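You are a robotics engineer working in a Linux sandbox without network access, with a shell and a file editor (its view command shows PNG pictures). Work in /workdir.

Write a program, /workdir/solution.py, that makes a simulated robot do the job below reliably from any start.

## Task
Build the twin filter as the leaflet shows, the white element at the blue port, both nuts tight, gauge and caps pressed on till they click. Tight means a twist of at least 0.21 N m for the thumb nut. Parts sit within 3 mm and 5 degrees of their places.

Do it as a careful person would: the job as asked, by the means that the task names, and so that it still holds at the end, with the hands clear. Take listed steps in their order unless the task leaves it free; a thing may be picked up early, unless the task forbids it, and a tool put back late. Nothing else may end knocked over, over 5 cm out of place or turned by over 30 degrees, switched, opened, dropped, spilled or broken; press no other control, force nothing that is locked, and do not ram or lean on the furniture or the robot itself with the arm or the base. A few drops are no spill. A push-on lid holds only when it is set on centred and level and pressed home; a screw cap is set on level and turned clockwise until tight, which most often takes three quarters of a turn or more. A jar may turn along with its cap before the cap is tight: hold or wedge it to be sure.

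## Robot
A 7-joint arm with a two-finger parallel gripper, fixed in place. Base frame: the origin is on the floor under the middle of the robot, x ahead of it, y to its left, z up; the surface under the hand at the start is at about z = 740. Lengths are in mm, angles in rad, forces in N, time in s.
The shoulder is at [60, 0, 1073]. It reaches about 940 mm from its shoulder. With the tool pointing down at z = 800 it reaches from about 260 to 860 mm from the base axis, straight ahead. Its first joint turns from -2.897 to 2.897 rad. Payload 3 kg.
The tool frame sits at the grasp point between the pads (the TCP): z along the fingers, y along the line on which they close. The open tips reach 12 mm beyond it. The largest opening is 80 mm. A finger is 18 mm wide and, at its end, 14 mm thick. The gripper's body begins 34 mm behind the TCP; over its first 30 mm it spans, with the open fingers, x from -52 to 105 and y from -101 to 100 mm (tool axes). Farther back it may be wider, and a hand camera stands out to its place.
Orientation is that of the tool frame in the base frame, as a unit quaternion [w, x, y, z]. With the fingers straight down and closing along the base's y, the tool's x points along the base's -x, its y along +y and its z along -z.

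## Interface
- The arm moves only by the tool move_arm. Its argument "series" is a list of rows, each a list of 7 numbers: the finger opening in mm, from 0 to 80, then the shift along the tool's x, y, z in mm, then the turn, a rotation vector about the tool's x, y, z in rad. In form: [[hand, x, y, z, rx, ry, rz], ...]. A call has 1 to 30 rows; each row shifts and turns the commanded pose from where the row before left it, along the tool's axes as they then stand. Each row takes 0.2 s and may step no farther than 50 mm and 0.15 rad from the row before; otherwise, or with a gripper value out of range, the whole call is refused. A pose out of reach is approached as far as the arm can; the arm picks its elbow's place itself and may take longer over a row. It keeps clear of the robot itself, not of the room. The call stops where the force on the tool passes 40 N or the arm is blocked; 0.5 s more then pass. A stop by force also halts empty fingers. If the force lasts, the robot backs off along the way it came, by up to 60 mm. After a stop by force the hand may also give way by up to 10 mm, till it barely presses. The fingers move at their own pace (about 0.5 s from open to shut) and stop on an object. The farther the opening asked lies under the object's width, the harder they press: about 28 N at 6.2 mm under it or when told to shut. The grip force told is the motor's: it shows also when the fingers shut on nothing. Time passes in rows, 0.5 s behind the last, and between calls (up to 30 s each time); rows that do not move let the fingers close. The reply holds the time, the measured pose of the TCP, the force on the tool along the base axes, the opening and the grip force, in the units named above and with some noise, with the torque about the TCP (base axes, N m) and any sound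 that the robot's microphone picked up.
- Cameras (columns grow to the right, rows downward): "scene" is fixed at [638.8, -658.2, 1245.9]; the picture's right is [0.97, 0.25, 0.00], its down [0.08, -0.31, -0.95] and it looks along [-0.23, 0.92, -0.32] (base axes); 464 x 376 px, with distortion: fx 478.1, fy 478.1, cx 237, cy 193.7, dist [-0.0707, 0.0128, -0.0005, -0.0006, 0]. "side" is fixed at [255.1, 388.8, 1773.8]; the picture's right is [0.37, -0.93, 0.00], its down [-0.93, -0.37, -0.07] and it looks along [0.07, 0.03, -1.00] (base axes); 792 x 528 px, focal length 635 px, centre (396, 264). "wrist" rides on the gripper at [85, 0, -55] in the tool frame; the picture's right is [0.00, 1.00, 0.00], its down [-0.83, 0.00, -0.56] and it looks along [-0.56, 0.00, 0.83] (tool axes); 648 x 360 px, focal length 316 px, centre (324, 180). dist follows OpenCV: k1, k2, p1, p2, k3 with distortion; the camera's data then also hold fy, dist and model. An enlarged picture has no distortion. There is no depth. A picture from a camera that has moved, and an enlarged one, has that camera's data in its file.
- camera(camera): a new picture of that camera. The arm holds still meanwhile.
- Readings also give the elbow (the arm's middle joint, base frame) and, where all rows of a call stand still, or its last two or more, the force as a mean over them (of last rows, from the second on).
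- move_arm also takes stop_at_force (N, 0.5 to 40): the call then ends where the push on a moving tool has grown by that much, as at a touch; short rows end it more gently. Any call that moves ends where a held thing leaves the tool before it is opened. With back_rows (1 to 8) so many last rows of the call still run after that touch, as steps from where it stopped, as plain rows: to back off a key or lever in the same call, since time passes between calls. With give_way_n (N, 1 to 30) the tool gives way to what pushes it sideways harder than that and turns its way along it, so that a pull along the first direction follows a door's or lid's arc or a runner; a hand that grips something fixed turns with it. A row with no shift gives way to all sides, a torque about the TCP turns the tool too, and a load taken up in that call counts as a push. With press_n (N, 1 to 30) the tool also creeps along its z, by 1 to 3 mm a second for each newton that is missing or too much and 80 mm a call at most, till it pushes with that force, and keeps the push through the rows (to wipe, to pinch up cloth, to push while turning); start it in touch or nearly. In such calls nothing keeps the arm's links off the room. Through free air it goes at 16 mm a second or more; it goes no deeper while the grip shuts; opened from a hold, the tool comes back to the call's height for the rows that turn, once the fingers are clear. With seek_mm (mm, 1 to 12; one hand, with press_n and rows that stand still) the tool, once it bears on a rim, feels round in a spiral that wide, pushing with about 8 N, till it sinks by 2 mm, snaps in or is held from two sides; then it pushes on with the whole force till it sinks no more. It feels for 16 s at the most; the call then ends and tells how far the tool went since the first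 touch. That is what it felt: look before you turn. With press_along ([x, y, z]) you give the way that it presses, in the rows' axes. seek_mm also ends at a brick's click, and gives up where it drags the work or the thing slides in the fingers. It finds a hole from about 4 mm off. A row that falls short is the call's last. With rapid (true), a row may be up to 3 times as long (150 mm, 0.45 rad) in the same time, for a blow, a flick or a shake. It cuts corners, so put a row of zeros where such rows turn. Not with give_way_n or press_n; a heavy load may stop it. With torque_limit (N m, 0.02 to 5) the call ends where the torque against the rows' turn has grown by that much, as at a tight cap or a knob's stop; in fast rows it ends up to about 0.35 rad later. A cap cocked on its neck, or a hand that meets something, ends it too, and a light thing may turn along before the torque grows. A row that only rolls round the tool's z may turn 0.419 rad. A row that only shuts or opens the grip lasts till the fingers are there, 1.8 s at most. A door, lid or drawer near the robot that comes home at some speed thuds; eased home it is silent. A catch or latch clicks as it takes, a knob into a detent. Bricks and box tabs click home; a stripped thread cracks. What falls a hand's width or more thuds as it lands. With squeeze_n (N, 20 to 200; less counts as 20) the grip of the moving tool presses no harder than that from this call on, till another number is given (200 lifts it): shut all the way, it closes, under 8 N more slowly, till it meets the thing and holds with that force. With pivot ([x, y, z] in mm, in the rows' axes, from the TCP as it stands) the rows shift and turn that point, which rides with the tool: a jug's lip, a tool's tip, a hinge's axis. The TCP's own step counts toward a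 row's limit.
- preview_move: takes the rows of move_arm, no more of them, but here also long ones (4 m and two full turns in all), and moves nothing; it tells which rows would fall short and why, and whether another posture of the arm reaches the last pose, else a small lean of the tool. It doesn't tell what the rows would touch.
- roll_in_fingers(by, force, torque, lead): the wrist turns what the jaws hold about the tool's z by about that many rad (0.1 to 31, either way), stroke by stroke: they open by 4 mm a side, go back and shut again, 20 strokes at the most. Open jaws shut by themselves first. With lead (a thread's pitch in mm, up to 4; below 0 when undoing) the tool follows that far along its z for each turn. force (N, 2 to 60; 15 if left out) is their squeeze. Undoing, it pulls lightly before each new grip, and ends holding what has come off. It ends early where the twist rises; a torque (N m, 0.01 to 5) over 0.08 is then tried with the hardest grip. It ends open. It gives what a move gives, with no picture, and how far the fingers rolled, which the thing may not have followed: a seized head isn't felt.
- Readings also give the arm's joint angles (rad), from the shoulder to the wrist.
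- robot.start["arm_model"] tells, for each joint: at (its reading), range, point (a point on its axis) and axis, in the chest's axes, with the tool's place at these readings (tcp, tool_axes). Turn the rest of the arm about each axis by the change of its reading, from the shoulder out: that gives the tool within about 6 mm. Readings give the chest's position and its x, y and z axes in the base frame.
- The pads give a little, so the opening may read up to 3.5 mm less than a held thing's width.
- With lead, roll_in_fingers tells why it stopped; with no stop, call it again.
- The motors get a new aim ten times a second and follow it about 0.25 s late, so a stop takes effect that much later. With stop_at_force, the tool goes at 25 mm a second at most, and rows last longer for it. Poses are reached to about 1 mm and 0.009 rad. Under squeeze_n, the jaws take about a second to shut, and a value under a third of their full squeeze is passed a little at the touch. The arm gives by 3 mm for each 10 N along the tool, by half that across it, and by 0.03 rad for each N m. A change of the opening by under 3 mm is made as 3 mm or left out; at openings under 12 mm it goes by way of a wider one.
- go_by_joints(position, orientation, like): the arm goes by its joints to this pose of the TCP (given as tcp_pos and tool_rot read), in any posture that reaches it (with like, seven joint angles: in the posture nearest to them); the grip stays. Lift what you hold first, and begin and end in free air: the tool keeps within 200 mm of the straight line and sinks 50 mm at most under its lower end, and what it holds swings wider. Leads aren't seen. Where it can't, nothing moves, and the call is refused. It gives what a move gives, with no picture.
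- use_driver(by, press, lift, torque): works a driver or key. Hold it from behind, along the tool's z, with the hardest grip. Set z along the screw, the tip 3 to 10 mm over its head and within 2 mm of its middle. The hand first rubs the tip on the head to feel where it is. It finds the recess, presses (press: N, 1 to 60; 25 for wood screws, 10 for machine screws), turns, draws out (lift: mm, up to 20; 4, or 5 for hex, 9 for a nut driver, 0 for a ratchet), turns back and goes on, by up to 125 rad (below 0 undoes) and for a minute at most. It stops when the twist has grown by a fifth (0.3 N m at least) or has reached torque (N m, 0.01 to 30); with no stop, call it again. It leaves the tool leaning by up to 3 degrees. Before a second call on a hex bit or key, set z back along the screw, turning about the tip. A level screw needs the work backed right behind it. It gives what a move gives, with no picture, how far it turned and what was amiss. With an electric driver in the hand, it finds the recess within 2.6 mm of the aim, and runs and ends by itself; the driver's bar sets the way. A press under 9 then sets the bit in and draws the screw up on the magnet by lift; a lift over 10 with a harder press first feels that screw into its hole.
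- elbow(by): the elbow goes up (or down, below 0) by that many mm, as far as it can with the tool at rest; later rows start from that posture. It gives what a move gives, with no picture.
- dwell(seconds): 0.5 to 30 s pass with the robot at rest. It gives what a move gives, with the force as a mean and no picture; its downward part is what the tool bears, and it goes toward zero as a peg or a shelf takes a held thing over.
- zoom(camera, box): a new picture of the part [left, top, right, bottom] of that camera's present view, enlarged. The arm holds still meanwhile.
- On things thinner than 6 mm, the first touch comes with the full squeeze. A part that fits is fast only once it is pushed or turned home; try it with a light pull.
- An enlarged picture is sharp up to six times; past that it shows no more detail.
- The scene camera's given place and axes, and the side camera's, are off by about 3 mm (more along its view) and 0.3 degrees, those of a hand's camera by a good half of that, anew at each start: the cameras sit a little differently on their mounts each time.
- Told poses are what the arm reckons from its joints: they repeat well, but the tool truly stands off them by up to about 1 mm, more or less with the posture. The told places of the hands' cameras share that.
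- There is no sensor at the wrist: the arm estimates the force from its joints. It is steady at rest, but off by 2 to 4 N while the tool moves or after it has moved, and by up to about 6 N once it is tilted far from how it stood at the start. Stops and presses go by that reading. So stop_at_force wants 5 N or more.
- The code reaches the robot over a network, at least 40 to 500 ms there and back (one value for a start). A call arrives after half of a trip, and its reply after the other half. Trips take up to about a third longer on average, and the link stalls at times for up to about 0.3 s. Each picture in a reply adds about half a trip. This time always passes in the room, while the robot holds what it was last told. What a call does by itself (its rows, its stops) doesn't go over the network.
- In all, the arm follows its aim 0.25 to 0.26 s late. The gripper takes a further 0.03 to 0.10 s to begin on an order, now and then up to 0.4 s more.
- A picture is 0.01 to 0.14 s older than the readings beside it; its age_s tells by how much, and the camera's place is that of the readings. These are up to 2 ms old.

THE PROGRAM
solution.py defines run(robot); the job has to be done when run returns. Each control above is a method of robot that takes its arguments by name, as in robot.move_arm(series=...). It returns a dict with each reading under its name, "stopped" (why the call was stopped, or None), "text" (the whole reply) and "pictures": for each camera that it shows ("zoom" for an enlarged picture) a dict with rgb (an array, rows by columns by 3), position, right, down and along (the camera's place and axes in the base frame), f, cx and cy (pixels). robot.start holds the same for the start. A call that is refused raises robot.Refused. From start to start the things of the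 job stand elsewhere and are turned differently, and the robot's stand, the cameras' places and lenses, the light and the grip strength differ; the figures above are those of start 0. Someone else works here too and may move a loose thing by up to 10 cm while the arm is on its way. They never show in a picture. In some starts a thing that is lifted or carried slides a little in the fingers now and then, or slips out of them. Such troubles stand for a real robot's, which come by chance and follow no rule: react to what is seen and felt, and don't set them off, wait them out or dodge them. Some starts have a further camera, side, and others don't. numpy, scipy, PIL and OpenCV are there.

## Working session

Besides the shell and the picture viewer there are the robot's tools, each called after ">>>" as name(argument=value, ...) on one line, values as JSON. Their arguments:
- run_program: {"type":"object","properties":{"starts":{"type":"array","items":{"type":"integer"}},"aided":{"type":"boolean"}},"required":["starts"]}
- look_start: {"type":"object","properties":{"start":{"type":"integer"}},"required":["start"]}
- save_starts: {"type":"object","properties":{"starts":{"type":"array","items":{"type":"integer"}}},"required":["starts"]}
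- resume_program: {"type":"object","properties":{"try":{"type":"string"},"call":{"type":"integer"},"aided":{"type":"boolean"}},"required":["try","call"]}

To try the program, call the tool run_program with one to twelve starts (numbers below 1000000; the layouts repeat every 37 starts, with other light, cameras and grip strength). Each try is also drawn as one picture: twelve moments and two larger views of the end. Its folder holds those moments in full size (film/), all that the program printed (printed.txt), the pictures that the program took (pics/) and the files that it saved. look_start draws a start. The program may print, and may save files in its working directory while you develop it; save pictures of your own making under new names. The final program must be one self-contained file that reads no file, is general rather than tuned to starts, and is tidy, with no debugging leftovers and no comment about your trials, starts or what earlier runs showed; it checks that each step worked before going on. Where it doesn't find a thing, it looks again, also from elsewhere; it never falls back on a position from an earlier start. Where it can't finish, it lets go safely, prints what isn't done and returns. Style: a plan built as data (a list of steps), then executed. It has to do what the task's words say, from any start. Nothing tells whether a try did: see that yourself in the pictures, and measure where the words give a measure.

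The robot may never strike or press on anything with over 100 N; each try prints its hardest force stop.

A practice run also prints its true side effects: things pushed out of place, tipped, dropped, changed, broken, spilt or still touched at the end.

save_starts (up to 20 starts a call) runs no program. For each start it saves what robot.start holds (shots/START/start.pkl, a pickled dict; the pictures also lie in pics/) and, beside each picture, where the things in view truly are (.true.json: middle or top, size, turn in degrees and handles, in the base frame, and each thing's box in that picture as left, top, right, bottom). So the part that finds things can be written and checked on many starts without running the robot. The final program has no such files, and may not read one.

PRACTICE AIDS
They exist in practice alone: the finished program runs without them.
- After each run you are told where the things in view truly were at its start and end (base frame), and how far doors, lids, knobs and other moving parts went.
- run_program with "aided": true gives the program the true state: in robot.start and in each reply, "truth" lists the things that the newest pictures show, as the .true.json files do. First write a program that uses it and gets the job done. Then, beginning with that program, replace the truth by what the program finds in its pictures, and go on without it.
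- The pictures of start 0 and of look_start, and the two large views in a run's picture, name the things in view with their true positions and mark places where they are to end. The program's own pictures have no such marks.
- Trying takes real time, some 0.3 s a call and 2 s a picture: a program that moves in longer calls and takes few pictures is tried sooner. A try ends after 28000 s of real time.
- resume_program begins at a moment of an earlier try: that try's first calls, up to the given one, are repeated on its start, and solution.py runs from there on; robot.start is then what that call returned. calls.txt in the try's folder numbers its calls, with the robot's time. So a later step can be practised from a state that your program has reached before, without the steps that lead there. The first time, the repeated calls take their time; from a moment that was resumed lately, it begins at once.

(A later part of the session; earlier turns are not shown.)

>>> run_program(starts=[30,31,32,33,34,35,36,4101,4213,4327,4441,4555])

```text
start 30: the program ran to its end; ended at 804 s after 356 calls; force stops 0; side effects: none; picture: runs/036_start30/film.png
truly, at the start (base frame, mm): filter manifold middle [362.0, 373.0, 802.0], turned 144.0 degrees; seal ring middle [500.0, 540.0, 755.0], turned -72.0 degrees; support core middle [129.0, 550.0, 767.0], turned -151.0 degrees; white filter element middle [501.0, 169.0, 767.0], turned 137.0 degrees; polished tube middle [272.0, 673.0, 775.0], turned -88.0 degrees; tube lid middle [156.0, 650.0, 748.0], turned 171.0 degrees; seal ring middle [525.0, 466.0, 755.0], turned -72.0 degrees; support core middle [500.0, 79.0, 767.0], turned -76.0 degrees; black filter element middle [245.0, 575.0, 767.0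], turned -47.0 degrees; polished tube middle [712.0, 116.0, 775.0], turned -106.0 degrees; tube lid middle [710.0, 385.0, 748.0], turned -38.0 degrees; thumb nut middle [384.0, 576.0, 749.0], turned 176.0 degrees; blue port cap middle [400.0, 639.0, 751.0], turned 118.0 degrees; thumb nut middle [655.0, 322.0, 749.0], turned 110.0 degrees; red port cap middle [553.0, 260.0, 751.0], turned 116.0 degrees; pressure gauge middle [650.0, 176.0, 756.0], turned -26.0 degrees
truly, at the end (base frame, mm): filter manifold middle [362.0, 373.0, 802.0], turned 144.0 degrees; seal ring middle [310.0, 396.0, 768.0], turned -28.0 degrees; support core middle [400.0, 331.0, 805.0], turned 154.0 degrees; white filter element middle [401.0, 331.0, 805.0], turned 161.0 degrees; polished tube middle [310.0, 396.0, 805.0], turned -105.0 degrees; tube lid middle [399.0, 331.0, 841.0], turned 135.0 degrees; seal ring middle [399.0, 331.0, 768.0], turned -72.0 degrees; support core middle [310.0, 396.0, 805.0], turned -30.0 degrees; black filter element middle [309.0, 396.0, 805.0], turned -63.0 degrees; polished tube middle [400.0, 331.0, 805.0], turned -74.0 degrees; tube lid middle [310.0, 396.0, 841.0], turned -10.0 degrees; thumb nut middle [399.0, 331.0, 857.0], turned 101.0 degrees; blue port cap middle [450.0, 294.0, 782.0], turned 105.0 degrees; thumb nut middle [310.0, 396.0, 857.0], turned 79.0 degrees; red port cap middle [259.0, 433.0, 782.0], turned -63.0 degrees; pressure gauge middle [379.0, 397.0, 788.0], turned -110.0 degrees

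start 31: the program ran to its end; ended at 840 s after 357 calls; force stops 0; side effects: none; picture: runs/036_start31/film.png
truly, at the start (base frame, mm): filter manifold middle [266.0, 363.0, 802.0], turned -52.0 degrees; seal ring middle [342.0, 470.0, 755.0], turned -48.0 degrees; support core middle [113.0, 677.0, 767.0], turned 107.0 degrees; white filter element middle [462.0, 103.0, 767.0], turned -26.0 degrees; polished tube middle [-26.0, 528.0, 775.0], turned -9.0 degrees; tube lid middle [-113.0, 577.0, 748.0], turned -142.0 degrees; seal ring middle [395.0, 412.0, 755.0], turned -48.0 degrees; support core middle [492.0, 271.0, 767.0], turned 76.0 degrees; black filter element middle [46.0, 447.0, 767.0], turned -17.0 degrees; polished tube middle [655.0, 160.0, 775.0], turned 44.0 degrees; tube lid middle [610.0, 372.0, 748.0], turned -118.0 degrees; thumb nut middle [223.0, 593.0, 749.0], turned -157.0 degrees; blue port cap middle [333.0, 556.0, 751.0], turned -121.0 degrees; thumb nut middle [516.0, 382.0, 749.0], turned 14.0 degrees; red port cap middle [412.0, 237.0, 751.0], turned 32.0 degrees; pressure gauge middle [570.0, 129.0, 756.0], turned 166.0 degrees
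truly, at the end (base frame, mm): filter manifold middle [265.0, 363.0, 802.0], turned -52.0 degrees; seal ring middle [241.0, 413.0, 768.0], turned -113.0 degrees; support core middle [307.0, 327.0, 805.0], turned 76.0 degrees; polished tube middle [241.0, 413.0, 805.0], turned -39.0 degrees; tube lid middle [308.0, 327.0, 841.0], turned 163.0 degrees; seal ring middle [309.0, 326.0, 768.0], turned -155.0 degrees; support core middle [241.0, 414.0, 805.0], turned 102.0 degrees; black filter element middle [307.0, 327.0, 805.0], turned -57.0 degrees; polished tube middle [308.0, 327.0, 805.0], turned 78.0 degrees; tube lid middle [241.0, 414.0, 841.0], turned -87.0 degrees; thumb nut middle [241.0, 414.0, 857.0], turned 137.0 degrees; blue port cap middle [202.0, 463.0, 782.0], turned -137.0 degrees; thumb nut middle [308.0, 327.0, 857.0], turned -98.0 degrees; red port cap middle [347.0, 277.0, 782.0], turned -74.0 degrees; pressure gauge middle [241.0, 344.0, 788.0], turned -31.0 degrees; seal rest middle [368.0, 441.0, 746.0], turned -48.0 degrees

start 32: the program ran to its end; ended at 887 s after 398 calls; force stops 0; side effects: none; picture: runs/036_start32/film.png
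truly, at the start (base frame, mm): filter manifold middle [409.0, 423.0, 802.0], turned -46.0 degrees; seal ring middle [568.0, 538.0, 755.0], turned -44.0 degrees; support core middle [582.0, 422.0, 767.0], turned 3.0 degrees; white filter element middle [553.0, 186.0, 767.0], turned -51.0 degrees; polished tube middle [164.0, 761.0, 775.0], turned 74.0 degrees; tube lid middle [185.0, 536.0, 748.0], turned 25.0 degrees; seal ring middle [623.0, 483.0, 755.0], turned -44.0 degrees; support core middle [361.0, 312.0, 767.0], turned 36.0 degrees; black filter element middle [222.0, 630.0, 767.0], turned -172.0 degrees; polished tube middle [738.0, 210.0, 775.0], turned 73.0 degrees; tube lid middle [657.0, 53.0, 748.0], turned 118.0 degrees; thumb nut middle [438.0, 661.0, 749.0], turned 103.0 degrees; blue port cap middle [470.0, 510.0, 751.0], turned -151.0 degrees; thumb nut middle [757.0, 414.0, 749.0], turned 23.0 degrees; red port cap middle [655.0, 374.0, 751.0], turned -178.0 degrees; pressure gauge middle [769.0, 296.0, 756.0], turned -24.0 degrees
truly, at the end (base frame, mm): filter manifold middle [409.0, 423.0, 802.0], turned -46.0 degrees; seal ring middle [456.0, 391.0, 768.0], turned -18.0 degrees; support core middle [380.0, 471.0, 805.0], turned 8.0 degrees; white filter element middle [381.0, 471.0, 805.0], turned -15.0 degrees; polished tube middle [456.0, 391.0, 805.0], turned 37.0 degrees; tube lid middle [379.0, 471.0, 841.0], turned 8.0 degrees; seal ring middle [379.0, 470.0, 768.0], turned -31.0 degrees; support core middle [456.0, 392.0, 805.0], turned 37.0 degrees; black filter element middle [456.0, 393.0, 805.0], turned 156.0 degrees; polished tube middle [379.0, 471.0, 805.0], turned 113.0 degrees; tube lid middle [456.0, 392.0, 841.0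], turned 160.0 degrees; thumb nut middle [379.0, 471.0, 857.0], turned 36.0 degrees; blue port cap middle [336.0, 516.0, 782.0], turned 170.0 degrees; thumb nut middle [456.0, 392.0, 857.0], turned -21.0 degrees; red port cap middle [499.0, 346.0, 782.0], turned 37.0 degrees; pressure gauge middle [387.0, 402.0, 788.0], turned 176.0 degrees
Setback: the lid has moved.

start 33: the program ran to its end; ended at 1097 s after 476 calls; force stops 0; side effects: none; picture: runs/036_start33/film.png
truly, at the start (base frame, mm): filter manifold middle [302.0, 367.0, 802.0], turned -44.0 degrees; seal ring middle [366.0, 464.0, 755.0], turned -45.0 degrees; support core middle [107.0, 450.0, 767.0], turned 29.0 degrees; white filter element middle [490.0, 185.0, 767.0], turned -113.0 degrees; polished tube middle [133.0, 333.0, 775.0], turned 143.0 degrees; tube lid middle [44.0, 491.0, 748.0], turned -171.0 degrees; seal ring middle [421.0, 408.0, 755.0], turned -45.0 degrees; support core middle [317.0, 206.0, 767.0], turned -99.0 degrees; black filter element middle [150.0, 525.0, 767.0], turned 171.0 degrees; polished tube middle [650.0, 186.0, 775.0], turned 145.0 degrees; tube lid middle [530.0, 85.0, 748.0], turned 59.0 degrees; thumb nut middle [205.0, 595.0, 749.0], turned -169.0 degrees; blue port cap middle [371.0, 551.0, 751.0], turned -173.0 degrees; thumb nut middle [513.0, 281.0, 749.0], turned -10.0 degrees; red port cap middle [461.0, 345.0, 751.0], turned 168.0 degrees; pressure gauge middle [586.0, 245.0, 756.0], turned -5.0 degrees
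truly, at the end (base frame, mm): filter manifold middle [301.0, 367.0, 802.0], turned -44.0 degrees; seal ring middle [271.0, 413.0, 768.0], turned -107.0 degrees; support core middle [270.0, 413.0, 805.0], turned 9.0 degrees; white filter element middle [271.0, 412.0, 805.0], turned -73.0 degrees; polished tube middle [349.0, 337.0, 805.0], turned 112.0 degrees; tube lid middle [270.0, 413.0, 841.0], turned 160.0 degrees; seal ring middle [349.0, 336.0, 768.0], turned -147.0 degrees; support core middle [349.0, 336.0, 805.0], turned 40.0 degrees; black filter element middle [349.0, 336.0, 805.0], turned 140.0 degrees; polished tube middle [270.0, 414.0, 805.0], turned -173.0 degrees; tube lid middle [349.0, 337.0, 841.0], turned 96.0 degrees; thumb nut middle [270.0, 414.0, 857.0], turned 120.0 degrees; blue port cap middle [225.0, 458.0, 782.0], turned -86.0 degrees; thumb nut middle [349.0, 337.0, 857.0], turned -67.0 degrees; red port cap middle [394.0, 293.0, 782.0], turned -23.0 degrees; pressure gauge middle [280.0, 345.0, 788.0], turned 46.0 degrees
Setback: the arm didn't get through (stopped in row 4: the held thing left the tool; the commanded pose is now the measured one).
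Setback: the arm didn't get through (stopped in row 7: the held thing left the tool; the commanded pose is now the measured one).

start 34: the program ran to its end; ended at 957 s after 381 calls; force stops 0; side effects: none; picture: runs/036_start34/film.png
truly, at the start (base frame, mm): filter manifold middle [388.0, 416.0, 802.0], turned -44.0 degrees; seal ring middle [443.0, 595.0, 755.0], turned -44.0 degrees; support core middle [209.0, 550.0, 767.0], turned 158.0 degrees; white filter element middle [576.0, 299.0, 767.0], turned 65.0 degrees; polished tube middle [357.0, 754.0, 775.0], turned -122.0 degrees; tube lid middle [214.0, 344.0, 748.0], turned -73.0 degrees; seal ring middle [499.0, 541.0, 755.0], turned -44.0 degrees; support core middle [684.0, 429.0, 767.0], turned 31.0 degrees; black filter element middle [234.0, 598.0, 767.0], turned 133.0 degrees; polished tube middle [519.0, 230.0, 775.0], turned -39.0 degrees; tube lid middle [520.0, 89.0, 748.0], turned 56.0 degrees; thumb nut middle [280.0, 671.0, 749.0], turned -65.0 degrees; blue port cap middle [472.0, 478.0, 751.0], turned 47.0 degrees; thumb nut middle [551.0, 380.0, 749.0], turned 71.0 degrees; red port cap middle [580.0, 516.0, 751.0], turned 180.0 degrees; pressure gauge middle [752.0, 278.0, 756.0], turned 103.0 degrees
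truly, at the end (base frame, mm): filter manifold middle [387.0, 415.0, 802.0], turned -44.0 degrees; seal ring middle [357.0, 462.0, 768.0], turned -110.0 degrees; support core middle [436.0, 386.0, 805.0], turned 136.0 degrees; white filter element middle [358.0, 463.0, 805.0], turned 93.0 degrees; polished tube middle [435.0, 385.0, 805.0], turned -145.0 degrees; tube lid middle [435.0, 386.0, 841.0], turned -93.0 degrees; seal ring middle [436.0, 385.0, 768.0], turned -153.0 degrees; support core middle [357.0, 462.0, 805.0], turned 56.0 degrees; black filter element middle [436.0, 386.0, 805.0], turned 105.0 degrees; polished tube middle [357.0, 461.0, 805.0], turned -7.0 degrees; tube lid middle [357.0, 462.0, 841.0], turned 103.0 degrees; thumb nut middle [435.0, 385.0, 857.0], turned -153.0 degrees; blue port cap middle [311.0, 506.0, 782.0], turned -52.0 degrees; thumb nut middle [357.0, 462.0, 857.0], turned 32.0 degrees; red port cap middle [480.0, 341.0, 782.0], turned 99.0 degrees; pressure gauge middle [367.0, 394.0, 788.0], turned -100.0 degrees

start 35: the program ran to its end; ended at 985 s after 385 calls; force stops 0; side effects: none; picture: runs/036_start35/film.png
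truly, at the start (base frame, mm): filter manifold middle [252.0, 412.0, 802.0], turned -47.0 degrees; seal ring middle [310.0, 539.0, 755.0], turned -57.0 degrees; support core middle [169.0, 332.0, 767.0], turned -139.0 degrees; white filter element middle [419.0, 235.0, 767.0], turned -124.0 degrees; polished tube middle [58.0, 430.0, 775.0], turned 177.0 degrees; tube lid middle [-47.0, 729.0, 748.0], turned 26.0 degrees; seal ring middle [352.0, 474.0, 755.0], turned -57.0 degrees; support core middle [641.0, 355.0, 767.0], turned 24.0 degrees; black filter element middle [-26.0, 515.0, 767.0], turned 137.0 degrees; polished tube middle [460.0, 162.0, 775.0], turned 52.0 degrees; tube lid middle [246.0, 257.0, 748.0], turned 70.0 degrees; thumb nut middle [68.0, 587.0, 749.0], turned -79.0 degrees; blue port cap middle [281.0, 617.0, 751.0], turned -116.0 degrees; thumb nut middle [486.0, 408.0, 749.0], turned 27.0 degrees; red port cap middle [432.0, 545.0, 751.0], turned -47.0 degrees; pressure gauge middle [593.0, 329.0, 756.0], turned 39.0 degrees
truly, at the end (base frame, mm): filter manifold middle [252.0, 412.0, 802.0], turned -47.0 degrees; seal ring middle [224.0, 460.0, 768.0], turned -95.0 degrees; support core middle [298.0, 381.0, 805.0], turned -155.0 degrees; white filter element middle [224.0, 461.0, 805.0], turned -88.0 degrees; polished tube middle [298.0, 381.0, 805.0], turned 145.0 degrees; tube lid middle [223.0, 460.0, 841.0], turned -2.0 degrees; seal ring middle [298.0, 380.0, 768.0], turned -147.0 degrees; support core middle [223.0, 461.0, 805.0], turned 64.0 degrees; black filter element middle [298.0, 381.0, 805.0], turned 98.0 degrees; polished tube middle [223.0, 460.0, 805.0], turned 100.0 degrees; tube lid middle [298.0, 380.0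, 841.0], turned 74.0 degrees; thumb nut middle [298.0, 380.0, 857.0], turned -173.0 degrees; blue port cap middle [180.0, 506.0, 782.0], turned -84.0 degrees; thumb nut middle [223.0, 460.0, 857.0], turned -7.0 degrees; red port cap middle [341.0, 334.0, 782.0], turned -111.0 degrees; pressure gauge middle [230.0, 391.0, 788.0], turned 171.0 degrees

start 36: the program ran to its end; ended at 1368 s after 505 calls; force stops 0; side effects: none; picture: runs/036_start36/film.png
truly, at the start (base frame, mm): filter manifold middle [303.0, -345.0, 802.0], turned -139.0 degrees; seal ring middle [485.0, -455.0, 755.0], turned -146.0 degrees; support core middle [488.0, -289.0, 767.0], turned 149.0 degrees; white filter element middle [217.0, -571.0, 767.0], turned -27.0 degrees; polished tube middle [543.0, -91.0, 775.0], turned 1.0 degrees; tube lid middle [623.0, -286.0, 748.0], turned -23.0 degrees; seal ring middle [420.0, -498.0, 755.0], turned -146.0 degrees; support core middle [106.0, -532.0, 767.0], turned 93.0 degrees; black filter element middle [390.0, -125.0, 767.0], turned -150.0 degrees; polished tube middle [173.0, -300.0, 775.0], turned 62.0 degrees; tube lid middle [311.0, -708.0, 748.0], turned 119.0 degrees; thumb nut middle [461.0, -196.0, 749.0], turned 88.0 degrees; blue port cap middle [539.0, -310.0, 751.0], turned -109.0 degrees; thumb nut middle [288.0, -616.0, 749.0], turned 1.0 degrees; red port cap middle [310.0, -550.0, 751.0], turned 2.0 degrees; pressure gauge middle [145.0, -643.0, 756.0], turned -95.0 degrees
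truly, at the end (base frame, mm): filter manifold middle [303.0, -345.0, 802.0], turned -139.0 degrees; seal ring middle [269.0, -390.0, 768.0], turned -172.0 degrees; support core middle [269.0, -390.0, 805.0], turned -132.0 degrees; white filter element middle [352.0, -319.0, 805.0], turned 1.0 degrees; polished tube middle [352.0, -318.0, 805.0], turned -35.0 degrees; tube lid middle [352.0, -319.0, 841.0], turned -44.0 degrees; seal ring middle [352.0, -318.0, 768.0], turned -133.0 degrees; support core middle [352.0, -318.0, 805.0], turned 114.0 degrees; black filter element middle [269.0, -391.0, 805.0], turned 166.0 degrees; polished tube middle [268.0, -391.0, 805.0], turned 69.0 degrees; tube lid middle [269.0, -391.0, 841.0], turned 127.0 degrees; thumb nut middle [269.0, -390.0, 857.0], turned -6.0 degrees; blue port cap middle [400.0, -277.0, 782.0], turned -29.0 degrees; thumb nut middle [352.0, -318.0, 857.0], turned -34.0 degrees; red port cap middle [221.0, -431.0, 782.0], turned -83.0 degrees; pressure gauge middle [283.0, -322.0, 788.0], turned -36.0 degrees
Setback: the arm didn't get through (stopped in row 10: the held thing left the tool; the commanded pose is now the measured one).
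Setback: the arm didn't get through (stopped in row 6: the held thing left the tool; the commanded pose is now the measured one).

start 4101: the program ran to its end; ended at 850 s after 376 calls; force stops 1, the hardest at 40 N; side effects: none; picture: runs/036_start4101/film.png
truly, at the start (base frame, mm): filter manifold middle [266.0, 363.0, 802.0], turned -52.0 degrees; seal ring middle [342.0, 470.0, 755.0], turned -48.0 degrees; support core middle [113.0, 677.0, 767.0], turned 107.0 degrees; white filter element middle [462.0, 103.0, 767.0], turned -26.0 degrees; polished tube middle [-26.0, 528.0, 775.0], turned -9.0 degrees; tube lid middle [-113.0, 577.0, 748.0], turned -142.0 degrees; seal ring middle [395.0, 412.0, 755.0], turned -48.0 degrees; support core middle [492.0, 271.0, 767.0], turned 76.0 degrees; black filter element middle [46.0, 447.0, 767.0], turned -17.0 degrees; polished tube middle [655.0, 160.0, 775.0], turned 44.0 degrees; tube lid middle [610.0, 372.0, 748.0], turned -118.0 degrees; thumb nut middle [223.0, 593.0, 749.0], turned -157.0 degrees; blue port cap middle [333.0, 556.0, 751.0], turned -121.0 degrees; thumb nut middle [516.0, 382.0, 749.0], turned 14.0 degrees; red port cap middle [412.0, 237.0, 751.0], turned 32.0 degrees; pressure gauge middle [570.0, 129.0, 756.0], turned 166.0 degrees
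truly, at the end (base frame, mm): filter manifold middle [265.0, 363.0, 802.0], turned -52.0 degrees; seal ring middle [241.0, 414.0, 768.0], turned -106.0 degrees; white filter element middle [240.0, 413.0, 805.0], turned 26.0 degrees; polished tube middle [241.0, 414.0, 805.0], turned -42.0 degrees; tube lid middle [307.0, 327.0, 841.0], turned 164.0 degrees; seal ring middle [308.0, 326.0, 768.0], turned -156.0 degrees; support core middle [240.0, 414.0, 805.0], turned 107.0 degrees; black filter element middle [307.0, 327.0, 805.0], turned -67.0 degrees; polished tube middle [308.0, 327.0, 805.0], turned 79.0 degrees; tube lid middle [241.0, 414.0, 841.0], turned -94.0 degrees; thumb nut middle [308.0, 327.0, 857.0], turned 75.0 degrees; blue port cap middle [202.0, 463.0, 782.0], turned -136.0 degrees; thumb nut middle [241.0, 414.0, 857.0], turned -28.0 degrees; red port cap middle [347.0, 277.0, 782.0], turned -76.0 degrees; pressure gauge middle [241.0, 344.0, 788.0], turned -35.0 degrees; seal rest middle [365.0, 444.0, 746.0], turned -48.0 degrees

start 4213: the program ran to its end; ended at 862 s after 368 calls; force stops 0; side effects: none; picture: runs/036_start4213/film.png
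truly, at the start (base frame, mm): filter manifold middle [409.0, 423.0, 802.0], turned -46.0 degrees; seal ring middle [568.0, 538.0, 755.0], turned -44.0 degrees; support core middle [582.0, 422.0, 767.0], turned 3.0 degrees; white filter element middle [553.0, 186.0, 767.0], turned -51.0 degrees; polished tube middle [164.0, 761.0, 775.0], turned 74.0 degrees; tube lid middle [185.0, 536.0, 748.0], turned 25.0 degrees; seal ring middle [623.0, 483.0, 755.0], turned -44.0 degrees; support core middle [361.0, 312.0, 767.0], turned 36.0 degrees; black filter element middle [222.0, 630.0, 767.0], turned -172.0 degrees; polished tube middle [738.0, 210.0, 775.0], turned 73.0 degrees; tube lid middle [657.0, 53.0, 748.0], turned 118.0 degrees; thumb nut middle [438.0, 661.0, 749.0], turned 103.0 degrees; blue port cap middle [470.0, 510.0, 751.0], turned -151.0 degrees; thumb nut middle [757.0, 414.0, 749.0], turned 23.0 degrees; red port cap middle [655.0, 374.0, 751.0], turned -178.0 degrees; pressure gauge middle [769.0, 296.0, 756.0], turned -24.0 degrees
truly, at the end (base frame, mm): filter manifold middle [408.0, 421.0, 802.0], turned -45.0 degrees; seal ring middle [456.0, 391.0, 768.0], turned -75.0 degrees; support core middle [378.0, 469.0, 805.0], turned 20.0 degrees; white filter element middle [377.0, 469.0, 805.0], turned -22.0 degrees; polished tube middle [456.0, 391.0, 805.0], turned 38.0 degrees; tube lid middle [455.0, 391.0, 841.0], turned -6.0 degrees; seal ring middle [377.0, 468.0, 768.0], turned -27.0 degrees; support core middle [456.0, 391.0, 805.0], turned 39.0 degrees; black filter element middle [457.0, 391.0, 805.0], turned 157.0 degrees; polished tube middle [378.0, 468.0, 805.0], turned 110.0 degrees; tube lid middle [378.0, 469.0, 841.0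], turned 171.0 degrees; thumb nut middle [378.0, 468.0, 857.0], turned 38.0 degrees; blue port cap middle [333.0, 513.0, 782.0], turned 170.0 degrees; thumb nut middle [455.0, 391.0, 857.0], turned -27.0 degrees; red port cap middle [500.0, 346.0, 782.0], turned 36.0 degrees; pressure gauge middle [387.0, 400.0, 788.0], turned -179.0 degrees

start 4327: the program ran to its end; ended at 831 s after 385 calls; force stops 0; side effects: none; picture: runs/036_start4327/film.png
truly, at the start (base frame, mm): filter manifold middle [252.0, 412.0, 802.0], turned -47.0 degrees; seal ring middle [310.0, 539.0, 755.0], turned -57.0 degrees; support core middle [169.0, 332.0, 767.0], turned -139.0 degrees; white filter element middle [419.0, 235.0, 767.0], turned -124.0 degrees; polished tube middle [58.0, 430.0, 775.0], turned 177.0 degrees; tube lid middle [-47.0, 729.0, 748.0], turned 26.0 degrees; seal ring middle [352.0, 474.0, 755.0], turned -57.0 degrees; support core middle [641.0, 355.0, 767.0], turned 24.0 degrees; black filter element middle [-26.0, 515.0, 767.0], turned 137.0 degrees; polished tube middle [460.0, 162.0, 775.0], turned 52.0 degrees; tube lid middle [246.0, 257.0, 748.0], turned 70.0 degrees; thumb nut middle [68.0, 587.0, 749.0], turned -79.0 degrees; blue port cap middle [281.0, 617.0, 751.0], turned -116.0 degrees; thumb nut middle [486.0, 408.0, 749.0], turned 27.0 degrees; red port cap middle [432.0, 545.0, 751.0], turned -47.0 degrees; pressure gauge middle [593.0, 329.0, 756.0], turned 39.0 degrees
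truly, at the end (base frame, mm): filter manifold middle [252.0, 412.0, 802.0], turned -47.0 degrees; seal ring middle [224.0, 461.0, 768.0], turned -95.0 degrees; support core middle [299.0, 381.0, 805.0], turned -158.0 degrees; white filter element middle [225.0, 461.0, 805.0], turned -88.0 degrees; polished tube middle [298.0, 380.0, 805.0], turned 145.0 degrees; tube lid middle [224.0, 461.0, 841.0], turned -2.0 degrees; seal ring middle [298.0, 380.0, 768.0], turned -154.0 degrees; support core middle [224.0, 461.0, 805.0], turned 64.0 degrees; black filter element middle [299.0, 382.0, 805.0], turned 97.0 degrees; polished tube middle [224.0, 461.0, 805.0], turned 100.0 degrees; tube lid middle [298.0, 380.0, 841.0], turned 74.0 degrees; thumb nut middle [223.0, 461.0, 857.0], turned -162.0 degrees; blue port cap middle [180.0, 507.0, 782.0], turned -84.0 degrees; thumb nut middle [298.0, 380.0, 857.0], turned -6.0 degrees; red port cap middle [341.0, 334.0, 782.0], turned -115.0 degrees; pressure gauge middle [230.0, 392.0, 788.0], turned 139.0 degrees

start 4441: the program ran to its end; ended at 979 s after 402 calls; force stops 1, the hardest at 40 N; side effects: none; picture: runs/036_start4441/film.png
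truly, at the start (base frame, mm): filter manifold middle [284.0, 460.0, 802.0], turned 174.0 degrees; seal ring middle [404.0, 646.0, 755.0], turned -64.0 degrees; support core middle [231.0, 659.0, 767.0], turned 110.0 degrees; white filter element middle [453.0, 367.0, 767.0], turned 122.0 degrees; polished tube middle [37.0, 780.0, 775.0], turned -127.0 degrees; tube lid middle [94.0, 595.0, 748.0], turned -169.0 degrees; seal ring middle [438.0, 576.0, 755.0], turned -64.0 degrees; support core middle [623.0, 234.0, 767.0], turned 161.0 degrees; black filter element middle [123.0, 716.0, 767.0], turned -100.0 degrees; polished tube middle [504.0, 288.0, 775.0], turned -65.0 degrees; tube lid middle [375.0, 249.0, 748.0], turned 118.0 degrees; thumb nut middle [196.0, 747.0, 749.0], turned 116.0 degrees; blue port cap middle [358.0, 713.0, 751.0], turned 47.0 degrees; thumb nut middle [553.0, 376.0, 749.0], turned 113.0 degrees; red port cap middle [545.0, 521.0, 751.0], turned 98.0 degrees; pressure gauge middle [632.0, 357.0, 756.0], turned 162.0 degrees
truly, at the end (base frame, mm): filter manifold middle [284.0, 459.0, 802.0], turned 174.0 degrees; seal ring middle [228.0, 454.0, 768.0], turned -108.0 degrees; support core middle [337.0, 443.0, 805.0], turned 91.0 degrees; white filter element middle [338.0, 443.0, 805.0], turned 139.0 degrees; polished tube middle [337.0, 442.0, 805.0], turned -176.0 degrees; tube lid middle [337.0, 442.0, 841.0], turned 163.0 degrees; seal ring middle [337.0, 442.0, 768.0], turned -65.0 degrees; support core middle [229.0, 454.0, 805.0], turned -152.0 degrees; black filter element middle [229.0, 455.0, 805.0], turned -116.0 degrees; polished tube middle [228.0, 454.0, 805.0], turned -29.0 degrees; tube lid middle [228.0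, 454.0, 841.0], turned 149.0 degrees; thumb nut middle [337.0, 442.0, 857.0], turned 29.0 degrees; blue port cap middle [400.0, 435.0, 782.0], turned 71.0 degrees; thumb nut middle [228.0, 453.0, 857.0], turned 85.0 degrees; red port cap middle [165.0, 460.0, 782.0], turned -77.0 degrees; pressure gauge middle [287.0, 489.0, 788.0], turned -178.0 degrees
Setback: the fingers didn't close on the tube.

start 4555: the program ran to its end; ended at 936 s after 376 calls; force stops 0; side effects: none; picture: runs/036_start4555/film.png
truly, at the start (base frame, mm): filter manifold middle [326.0, 384.0, 802.0], turned 148.0 degrees; seal ring middle [438.0, 550.0, 755.0], turned -45.0 degrees; support core middle [126.0, 521.0, 767.0], turned 158.0 degrees; white filter element middle [537.0, 292.0, 767.0], turned 85.0 degrees; polished tube middle [384.0, 813.0, 775.0], turned -54.0 degrees; tube lid middle [98.0, 765.0, 748.0], turned 172.0 degrees; seal ring middle [493.0, 495.0, 755.0], turned -45.0 degrees; support core middle [625.0, 320.0, 767.0], turned 43.0 degrees; black filter element middle [241.0, 636.0, 767.0], turned 94.0 degrees; polished tube middle [585.0, 215.0, 775.0], turned 39.0 degrees; tube lid middle [507.0, 121.0, 748.0], turned -50.0 degrees; thumb nut middle [298.0, 740.0, 749.0], turned 22.0 degrees; blue port cap middle [349.0, 637.0, 751.0], turned 13.0 degrees; thumb nut middle [506.0, 390.0, 749.0], turned 173.0 degrees; red port cap middle [656.0, 459.0, 751.0], turned -72.0 degrees; pressure gauge middle [670.0, 384.0, 756.0], turned 79.0 degrees
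truly, at the end (base frame, mm): filter manifold middle [325.0, 383.0, 802.0], turned 148.0 degrees; seal ring middle [273.0, 402.0, 768.0], turned -109.0 degrees; support core middle [365.0, 344.0, 805.0], turned 120.0 degrees; white filter element middle [365.0, 344.0, 805.0], turned 102.0 degrees; polished tube middle [273.0, 402.0, 805.0], turned -118.0 degrees; tube lid middle [366.0, 343.0, 841.0], turned 132.0 degrees; seal ring middle [366.0, 344.0, 768.0], turned -65.0 degrees; support core middle [272.0, 403.0, 805.0], turned 82.0 degrees; black filter element middle [272.0, 403.0, 805.0], turned 82.0 degrees; polished tube middle [366.0, 344.0, 805.0], turned 66.0 degrees; tube lid middle [273.0, 402.0, 841.0], turned -1.0 degrees; thumb nut middle [273.0, 402.0, 857.0], turned -48.0 degrees; blue port cap middle [419.0, 310.0, 782.0], turned 25.0 degrees; thumb nut middle [366.0, 344.0, 857.0], turned 105.0 degrees; red port cap middle [219.0, 436.0, 782.0], turned -23.0 degrees; pressure gauge middle [341.0, 408.0, 788.0], turned -21.0 degrees
```

```bash
cd /workdir; ls runs/036_start4101; cat dev/sheet.py; head -20 runs/036_start4101/calls.txt | cut -c1-220; grep -n -i "force\b\|40 N\|blocked" runs/036_start4101/calls.txt | cut -c1-260 | head -40
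```

```text
calls.txt
film
film.png
pics
printed.txt
solution.py
# sheet.py run first last [cols]: contact sheet of the program's pictures
import glob,cv2,sys,numpy as np
d,a,b=sys.argv[1],int(sys.argv[2]),int(sys.argv[3]); cols=int(sys.argv[4]) if len(sys.argv)>4 else 5; w=1280//cols; h=w*9//16
P=sorted(glob.glob(f'/workdir/runs/{d}/pics/*.png'),key=lambda f:int(f.split('/')[-1].split('_')[0]))[a:b]
S=np.zeros((h*((len(P)+cols-1)//cols),w*cols,3),np.uint8)
for k,f in enumerate(P):
    im=cv2.imread(f); s=min(w/im.shape[1],h/im.shape[0]); im=cv2.resize(im,None,fx=s,fy=s,interpolation=cv2.INTER_AREA)[:h,:w]
    cv2.putText(im,f"{a+k} {f.split('/')[-1][:-4]}",(3,14),0,0.45,(0,255,255),1); S[k//cols*h:k//cols*h+im.shape[0],k%cols*w:k%cols*w+im.shape[1]]=im
cv2.imwrite('/tmp/a.png',S)
1 5.1 s move_arm
2 6.7 s move_arm
3 6.8 s camera
4 8.5 s move_arm
5 8.6 s camera
6 11.1 s move_arm
7 11.2 s camera
8 13.0 s move_arm
9 13.1 s camera
10 14.8 s move_arm
11 14.9 s camera
12 21.0 s move_arm
13 21.0 s camera
14 22.7 s move_arm
15 22.8 s camera
16 31.0 s move_arm
17 31.1 s zoom
18 31.2 s zoom
19 31.4 s zoom
20 31.5 s zoom
```

View /workdir/runs/036_start4101/film.png

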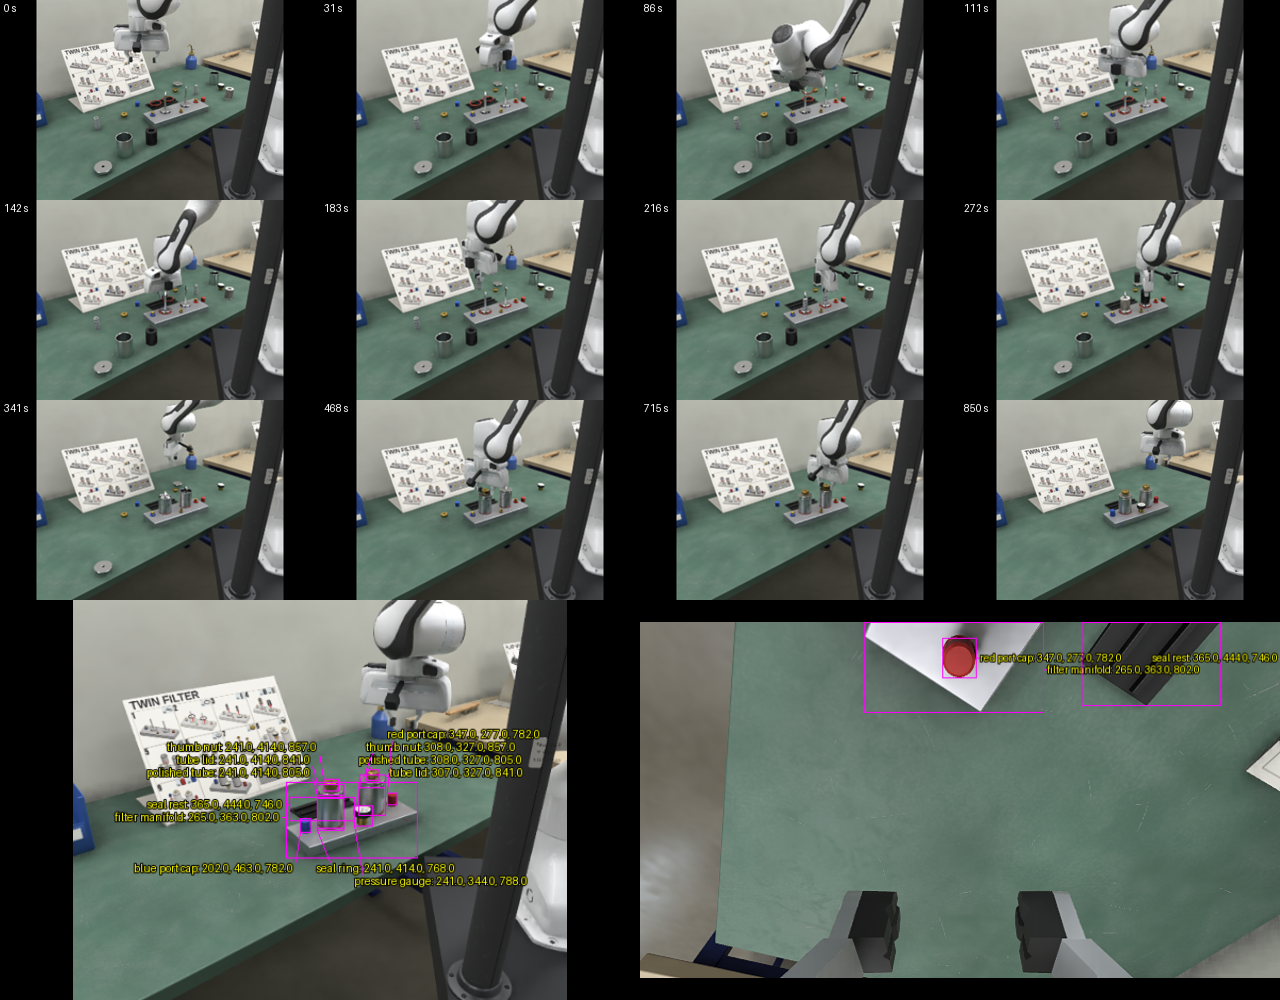

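View /workdir/runs/036_start4441/film.png

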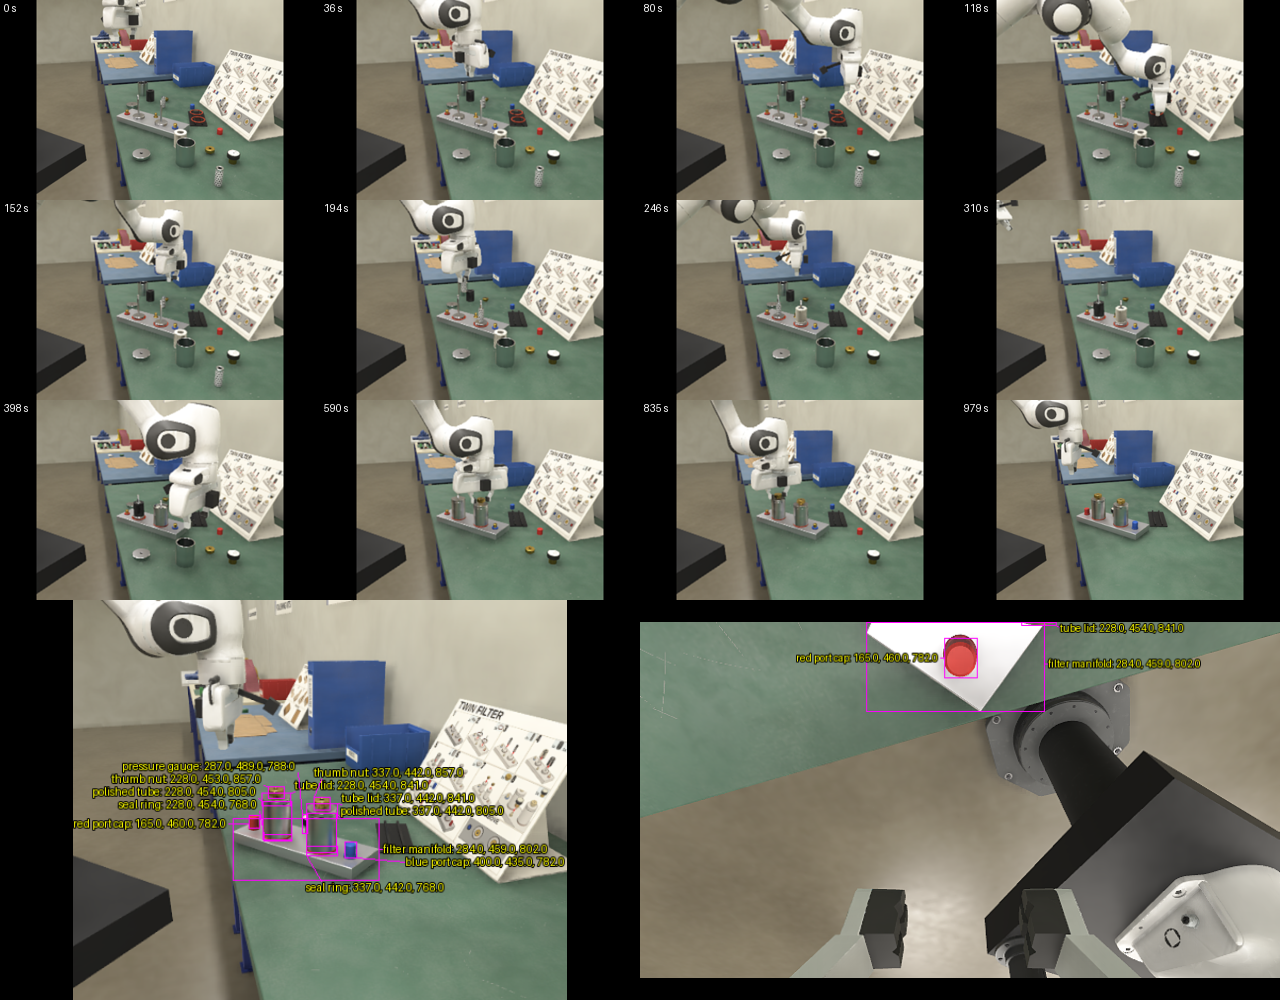

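```bash
cd /workdir; cat dev/hooks.py; cat runs/036_start4441/printed.txt; awk '$2>280 && $2<420' runs/036_start4441/calls.txt | tr '\n' ';' | cut -c1-2500; ls runs/036_start4441/pics | tr '\n' ' ' | cut -c1-3000
```

```text
# ---- dev hooks
import builtins, pickle, traceback, functools, time as _time
np.set_printoptions(precision=2,suppress=True,linewidth=220)
_log=open('log.txt','w'); _S=dict(q=None,truth=[],t=0,fits=[],job=None,n=0)
def log(*a): builtins.print(f"{_S['t']:6.1f}",*a,file=_log,flush=True)
def print(*a): log('PRINT',*a); builtins.print(*a)
_NAMES={'white element':'white filter element','black element':'black filter element','tube':'polished tube','lid':'tube lid','gauge':'pressure gauge','blue cap':'blue port cap','red cap':'red port cap'}
class _Robot:
    def __init__(s,r): s.r=r; s.start=r.start; s.Refused=r.Refused
    def __getattr__(s,k):
        f=getattr(s.r,k)
        def g(**kw):
            r=f(**kw); _S['t']=r.get('t',_S['t']); _S['n']+=1
            if r.get('truth'): _S['truth']=r['truth']
            if k not in('zoom','camera'):
                opt={a:b for a,b in kw.items() if a not in('series','press_along','position','orientation','like')}
                if k=='go_by_joints': opt=dict(q0=_S['q'],q=r['joint angles'])
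                if opt or r['stopped'] or r.get('heard') or 'series' in kw and not np.any(np.array(kw['series'])[:,1:]):
                    ex={a:r[a] for a in('heard','fingers rolled','strokes') if a in r}
                    log('   #%d'%_S['n'],k[:4],opt or '',np.array(r['tcp_pos']),'F',r['wrist_force'],'gap',r['finger_gap'],(r['stopped'] or '')[:250 if k[0]=='r' else 50],ex or '')
                _S['q']=r['joint angles']
                for a in r:
                    if a.startswith('out of reach'): log('   SHORT #%d'%_S['n'],r[a],r['joint angles'])
            return r
        return g
def _near(name,p):
    L=[t for t in _S['truth'] if t['name']==_NAMES.get(name,name)]
    if not L: return ''
    t=min(L,key=lambda t:np.linalg.norm(np.array(t['centre'])-p)); return f"truth d {np.array(t['centre'][:2])-p[:2]} z {t['foot_top_z']} tilt {t['tilt']}"
def _pics(views,ext='.jpg'): return dict(pics=[{**v.picture,'rgb':cv2.imencode(ext,v.picture['rgb'],[1,93] if ext=='.jpg' else [])[1]} for v in views],tools=[v.tool_axes for v in views],mount=_S['job'].arm.mount,t=_S['t'])
_fit=fit
def fit(views,circles,centre,spans,axes=attitude(0),lean=0.0):
    out=_fit(views,circles,centre,spans,axes,lean); fr=traceback.extract_stack()[-2].name
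    if fr=='make_out': _S['ex']=views; _S['exs'].append((round(-lean,1),round(float(out[2]),2))); return out
    if fr in('<listcomp>','calibrate','<genexpr>'): return out
    log('   fit',fr,circles[0],'d',(out[0]-centre)@axes if fr=='see_held' else out[0]-centre,'tilt %.3f share %.2f'%out[1:])
    if KEEP: _S['fits'].append(dict(who=fr,circles=circles,centre=centre,spans=spans,axes=axes,out=out,**_pics(views)))
    return out
def _wrap(name,after):
    f=getattr(Job,name)
    def g(s,*a,**k):
        _S['job']=s
        if name=='perform': log('STEP #%d'%_S['n'],a[0].kind.name,a[0].site.name,_S.get('q'))
        if name=='examine': _S['exs']=[]; _S['ex']=[]
        t0=_time.process_time(); r=f(s,*a,**k); after(s,r,_time.process_time()-t0,*a); return r
    setattr(Job,name,g)
def _examined(s,r,dt,kind,spot):
    best={}
    for t,v in _S['exs']: best[t]=max(best.get(t,0),v)
    log('  EXAMINE',kind.name,spot[:2].round(),best,'->',r and (r.middle.round(1),round(r.tilt,2),round(float(r.heading),2)),_near(kind.name,r.middle if r else np.array([*spot[:2],750])),'cpu %.0f'%dt)
    _S['fits'].append(dict(who='examine',kind=kind.name,spot=spot,manifold=s.manifold.copy(),truth=[t for t in _S['truth'] if t['name']==_NAMES.get(kind.name,kind.name)],**_pics(_S['ex']),
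        **(dict(circles=kind.profile,axes=r.axes,out=(r.top,0,max(best.values()))) if r else {})))
def _held(s):
    top=s.arm.at+s.arm.axes@s.held.top; mid=top+(s.arm.axes@turn([0,-s.held.lean,0]))[:,2]*s.held.kind.height/2
    return s.held.top,'lean %.2f'%s.held.lean,'top z %.1f'%top[2],_near(s.held.kind.name,mid)
_wrap('perform',lambda s,r,dt,*a:None)
_wrap('examine',_examined)
_wrap('survey',lambda s,r,dt,*a:(log('survey cpu %.1f'%dt,len(s.loose),[k.name for k in s.missing()]),KEEP and _S['fits'].append(dict(who='survey',**_pics(s.chart.views,'.png')))))
_wrap('calibrate',lambda s,r,dt,*a:log('cal',a[0],'->',s.manifold,s.arm.mount*[1,1,1,1e3,1e3,1e3],_near('filter manifold',np.array([*s.manifold[:2],800]))))
_wrap('best_attitude',lambda s,r,dt,*a:log('  att r/twist/lean',s.arm.polar(*a[0](r[0])[0])[[1,3,4]],'room %.1f'%r[1]))
_wrap('grasp',lambda s,r,dt,*a:log('  grasped',*_held(s)))
_wrap('check_held',lambda s,r,dt,*a:log('  held',*_held(s)))
_wrap('on_site',lambda s,r,dt,*a:log('  SITE',a[0].kind.name,r is not None and round(r[2]-a[0].top,1),_near(a[0].kind.name,np.array([*s.tip(a[0].site)[:2],a[0].top]))))
_run=run; KEEP=True
def run(robot):
    try: _run(_Robot(robot))
    except Exception: log(traceback.format_exc()); builtins.print('CRASH',traceback.format_exc()[-300:])
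    finally: KEEP and pickle.dump(_S['fits'],open('fits.pkl','wb'))
_wrap('high_side',lambda s,r,dt,*a:log('  HIGH',r,_near('seal ring',s.tip(a[0].site))))
Setback: the fingers didn't close on the tube.
170 282.8 s move_arm;171 284.2 s move_arm;172 285.5 s move_arm;173 287.3 s move_arm;174 292.0 s move_arm;175 294.5 s move_arm;176 294.8 s camera;177 296.7 s move_arm;178 297.0 s camera;179 300.6 s move_arm;180 300.9 s camera;181 302.8 s move_arm;182 303.1 s camera;183 305.0 s move_arm;184 305.3 s camera;185 307.9 s move_arm;186 308.2 s camera;187 310.1 s move_arm;188 310.4 s camera;189 335.3 s move_arm;190 335.6 s zoom;191 339.1 s move_arm;192 339.3 s zoom;193 342.6 s move_arm;194 342.9 s zoom;195 346.4 s move_arm;196 346.6 s zoom;197 356.0 s move_arm;198 358.4 s go_by_joints;199 363.8 s move_arm;200 364.0 s zoom;201 365.7 s move_arm;202 366.0 s zoom;203 368.2 s move_arm;204 369.6 s move_arm;205 369.9 s zoom;206 377.0 s move_arm;207 377.3 s zoom;208 377.9 s zoom;209 378.4 s zoom;210 379.9 s move_arm;211 384.3 s move_arm;212 386.3 s move_arm;213 388.1 s move_arm;214 389.6 s move_arm;215 391.7 s move_arm;216 392.0 s zoom;217 393.8 s move_arm;218 394.1 s zoom;219 398.2 s move_arm;220 398.4 s zoom;221 400.7 s move_arm;222 401.0 s zoom;223 403.2 s move_arm;224 404.6 s move_arm;225 404.8 s zoom;226 409.8 s move_arm;227 410.1 s zoom;228 410.6 s zoom;229 411.1 s zoom;230 412.6 s move_arm;231 417.1 s move_arm;232 419.2 s move_arm;
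000_scene.json 000_scene.png 000_side.json 000_side.png 000_wrist.json 000_wrist.png 004_wrist.json 004_wrist.png 006_wrist.json 006_wrist.png 009_wrist.json 009_wrist.png 011_wrist.json 011_wrist.png 013_wrist.json 013_wrist.png 016_wrist.json 016_wrist.png 018_wrist.json 018_wrist.png 021_zoom.json 021_zoom.png 022_zoom.json 022_zoom.png 023_zoom.json 023_zoom.png 024_zoom.json 024_zoom.png 025_zoom.json 025_zoom.png 028_zoom.json 028_zoom.png 029_zoom.json 029_zoom.png 030_zoom.json 030_zoom.png 031_zoom.json 031_zoom.png 033_zoom.json 033_zoom.png 035_zoom.json 035_zoom.png 036_zoom.json 036_zoom.png 037_zoom.json 037_zoom.png 038_zoom.json 038_zoom.png 040_zoom.json 040_zoom.png 042_zoom.json 042_zoom.png 043_zoom.json 043_zoom.png 044_zoom.json 044_zoom.png 047_zoom.json 047_zoom.png 049_zoom.json 049_zoom.png 054_zoom.json 054_zoom.png 057_zoom.json 057_zoom.png 058_zoom.json 058_zoom.png 067_zoom.json 067_zoom.png 069_zoom.json 069_zoom.png 072_zoom.json 072_zoom.png 074_zoom.json 074_zoom.png 077_zoom.json 077_zoom.png 079_zoom.json 079_zoom.png 084_zoom.json 084_zoom.png 087_zoom.json 087_zoom.png 088_zoom.json 088_zoom.png 097_zoom.json 097_zoom.png 099_zoom.json 099_zoom.png 102_zoom.json 102_zoom.png 104_zoom.json 104_zoom.png 107_zoom.json 107_zoom.png 109_zoom.json 109_zoom.png 112_zoom.json 112_zoom.png 115_zoom.json 115_zoom.png 116_zoom.json 116_zoom.png 124_zoom.json 124_zoom.png 126_zoom.json 126_zoom.png 129_zoom.json 129_zoom.png 131_zoom.json 131_zoom.png 134_zoom.json 134_zoom.png 137_zoom.json 137_zoom.png 138_zoom.json 138_zoom.png 146_zoom.json 146_zoom.png 148_zoom.json 148_zoom.png 150_zoom.json 150_zoom.png 153_zoom.json 153_zoom.png 156_zoom.json 156_zoom.png 158_zoom.json 158_zoom.png 159_zoom.json 159_zoom.png 160_zoom.json 160_zoom.png 168_zoom.json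 168_zoom.png 170_zoom.json 170_zoom.png 173_zoom.json 173_zoom.png 175_zoom.json 175_zoom.png 178_zoom.json 178_zoom.png 180_zoom.json 180_zoom.png 181_zoom.json 181_zoom.png 182_zoom.json 182_zoom.png 190_zoom.json 190_zoom.png 192_zoom.json 192_zoom.png 195_zoom.json 195_zoom.png 197_zoom.json 197_zoom.png 205_wrist.json 205_wrist.png 207_wrist.json 207_wrist.png 209_wrist.json 209_wrist.png 211_wrist.json 211_wrist.png 213_wrist.json 213_wrist.png 215_wrist.json 215_wrist.png 218_wrist.json 218_wrist.png 221_zoom.json 221_zoom.png 223_zoom.json 223_zoom.png 225_zoom.json 225_zoom.png 227_zoom.json 227_zoom.png 232_zoom.json 232_zoom.png 234_zoom.json 234_zoom.png 237_zoom.json 237_zoom.png 240_zoom.json 240_zoom.png 241_zoom.json 241_zoom.png 242_zoom.json 242_zoom.png 249_zoom.json 249_zoom.png 251_zoom.json 251_zoom.png 254_zoom.json 254_zoom.png 256_zoom.json 256_zoom.png 259_zoom.json 259_zoom.png 261_zoom.json 261_zoom.png 262_zoom.json 262_zoom.png 263_zoom.json 263_zoom.png 271_zoom.json 271_zoom.png 273_zoom.json 273_zoom.png 275_zoom.json 275_zoom.png 277_zoom.json 277_zoom.png 280_zoom.json 280_zoom.png 283_zoom.json 283_zoom.png 284_zoom.json 284_zoom.pn
```

```bash
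cd /workdir; cat dev/main.py dev/hooks.py > solution.py; ls runs/036_start4441/pics/*.png | sed 's/.*\///' | sort -n | grep -n -E "^(19[0-9]|20[0-9]|21[0-9]|22[0-9]|23[0-9])_" | tr '\n' ' '
```

```text
75:190_zoom.png 76:192_zoom.png 77:195_zoom.png 78:197_zoom.png 79:205_wrist.png 80:207_wrist.png 81:209_wrist.png 82:211_wrist.png 83:213_wrist.png 84:215_wrist.png 85:218_wrist.png 86:221_zoom.png 87:223_zoom.png 88:225_zoom.png 89:227_zoom.png 90:232_zoom.png 91:234_zoom.png 92:237_zoom.png 
```

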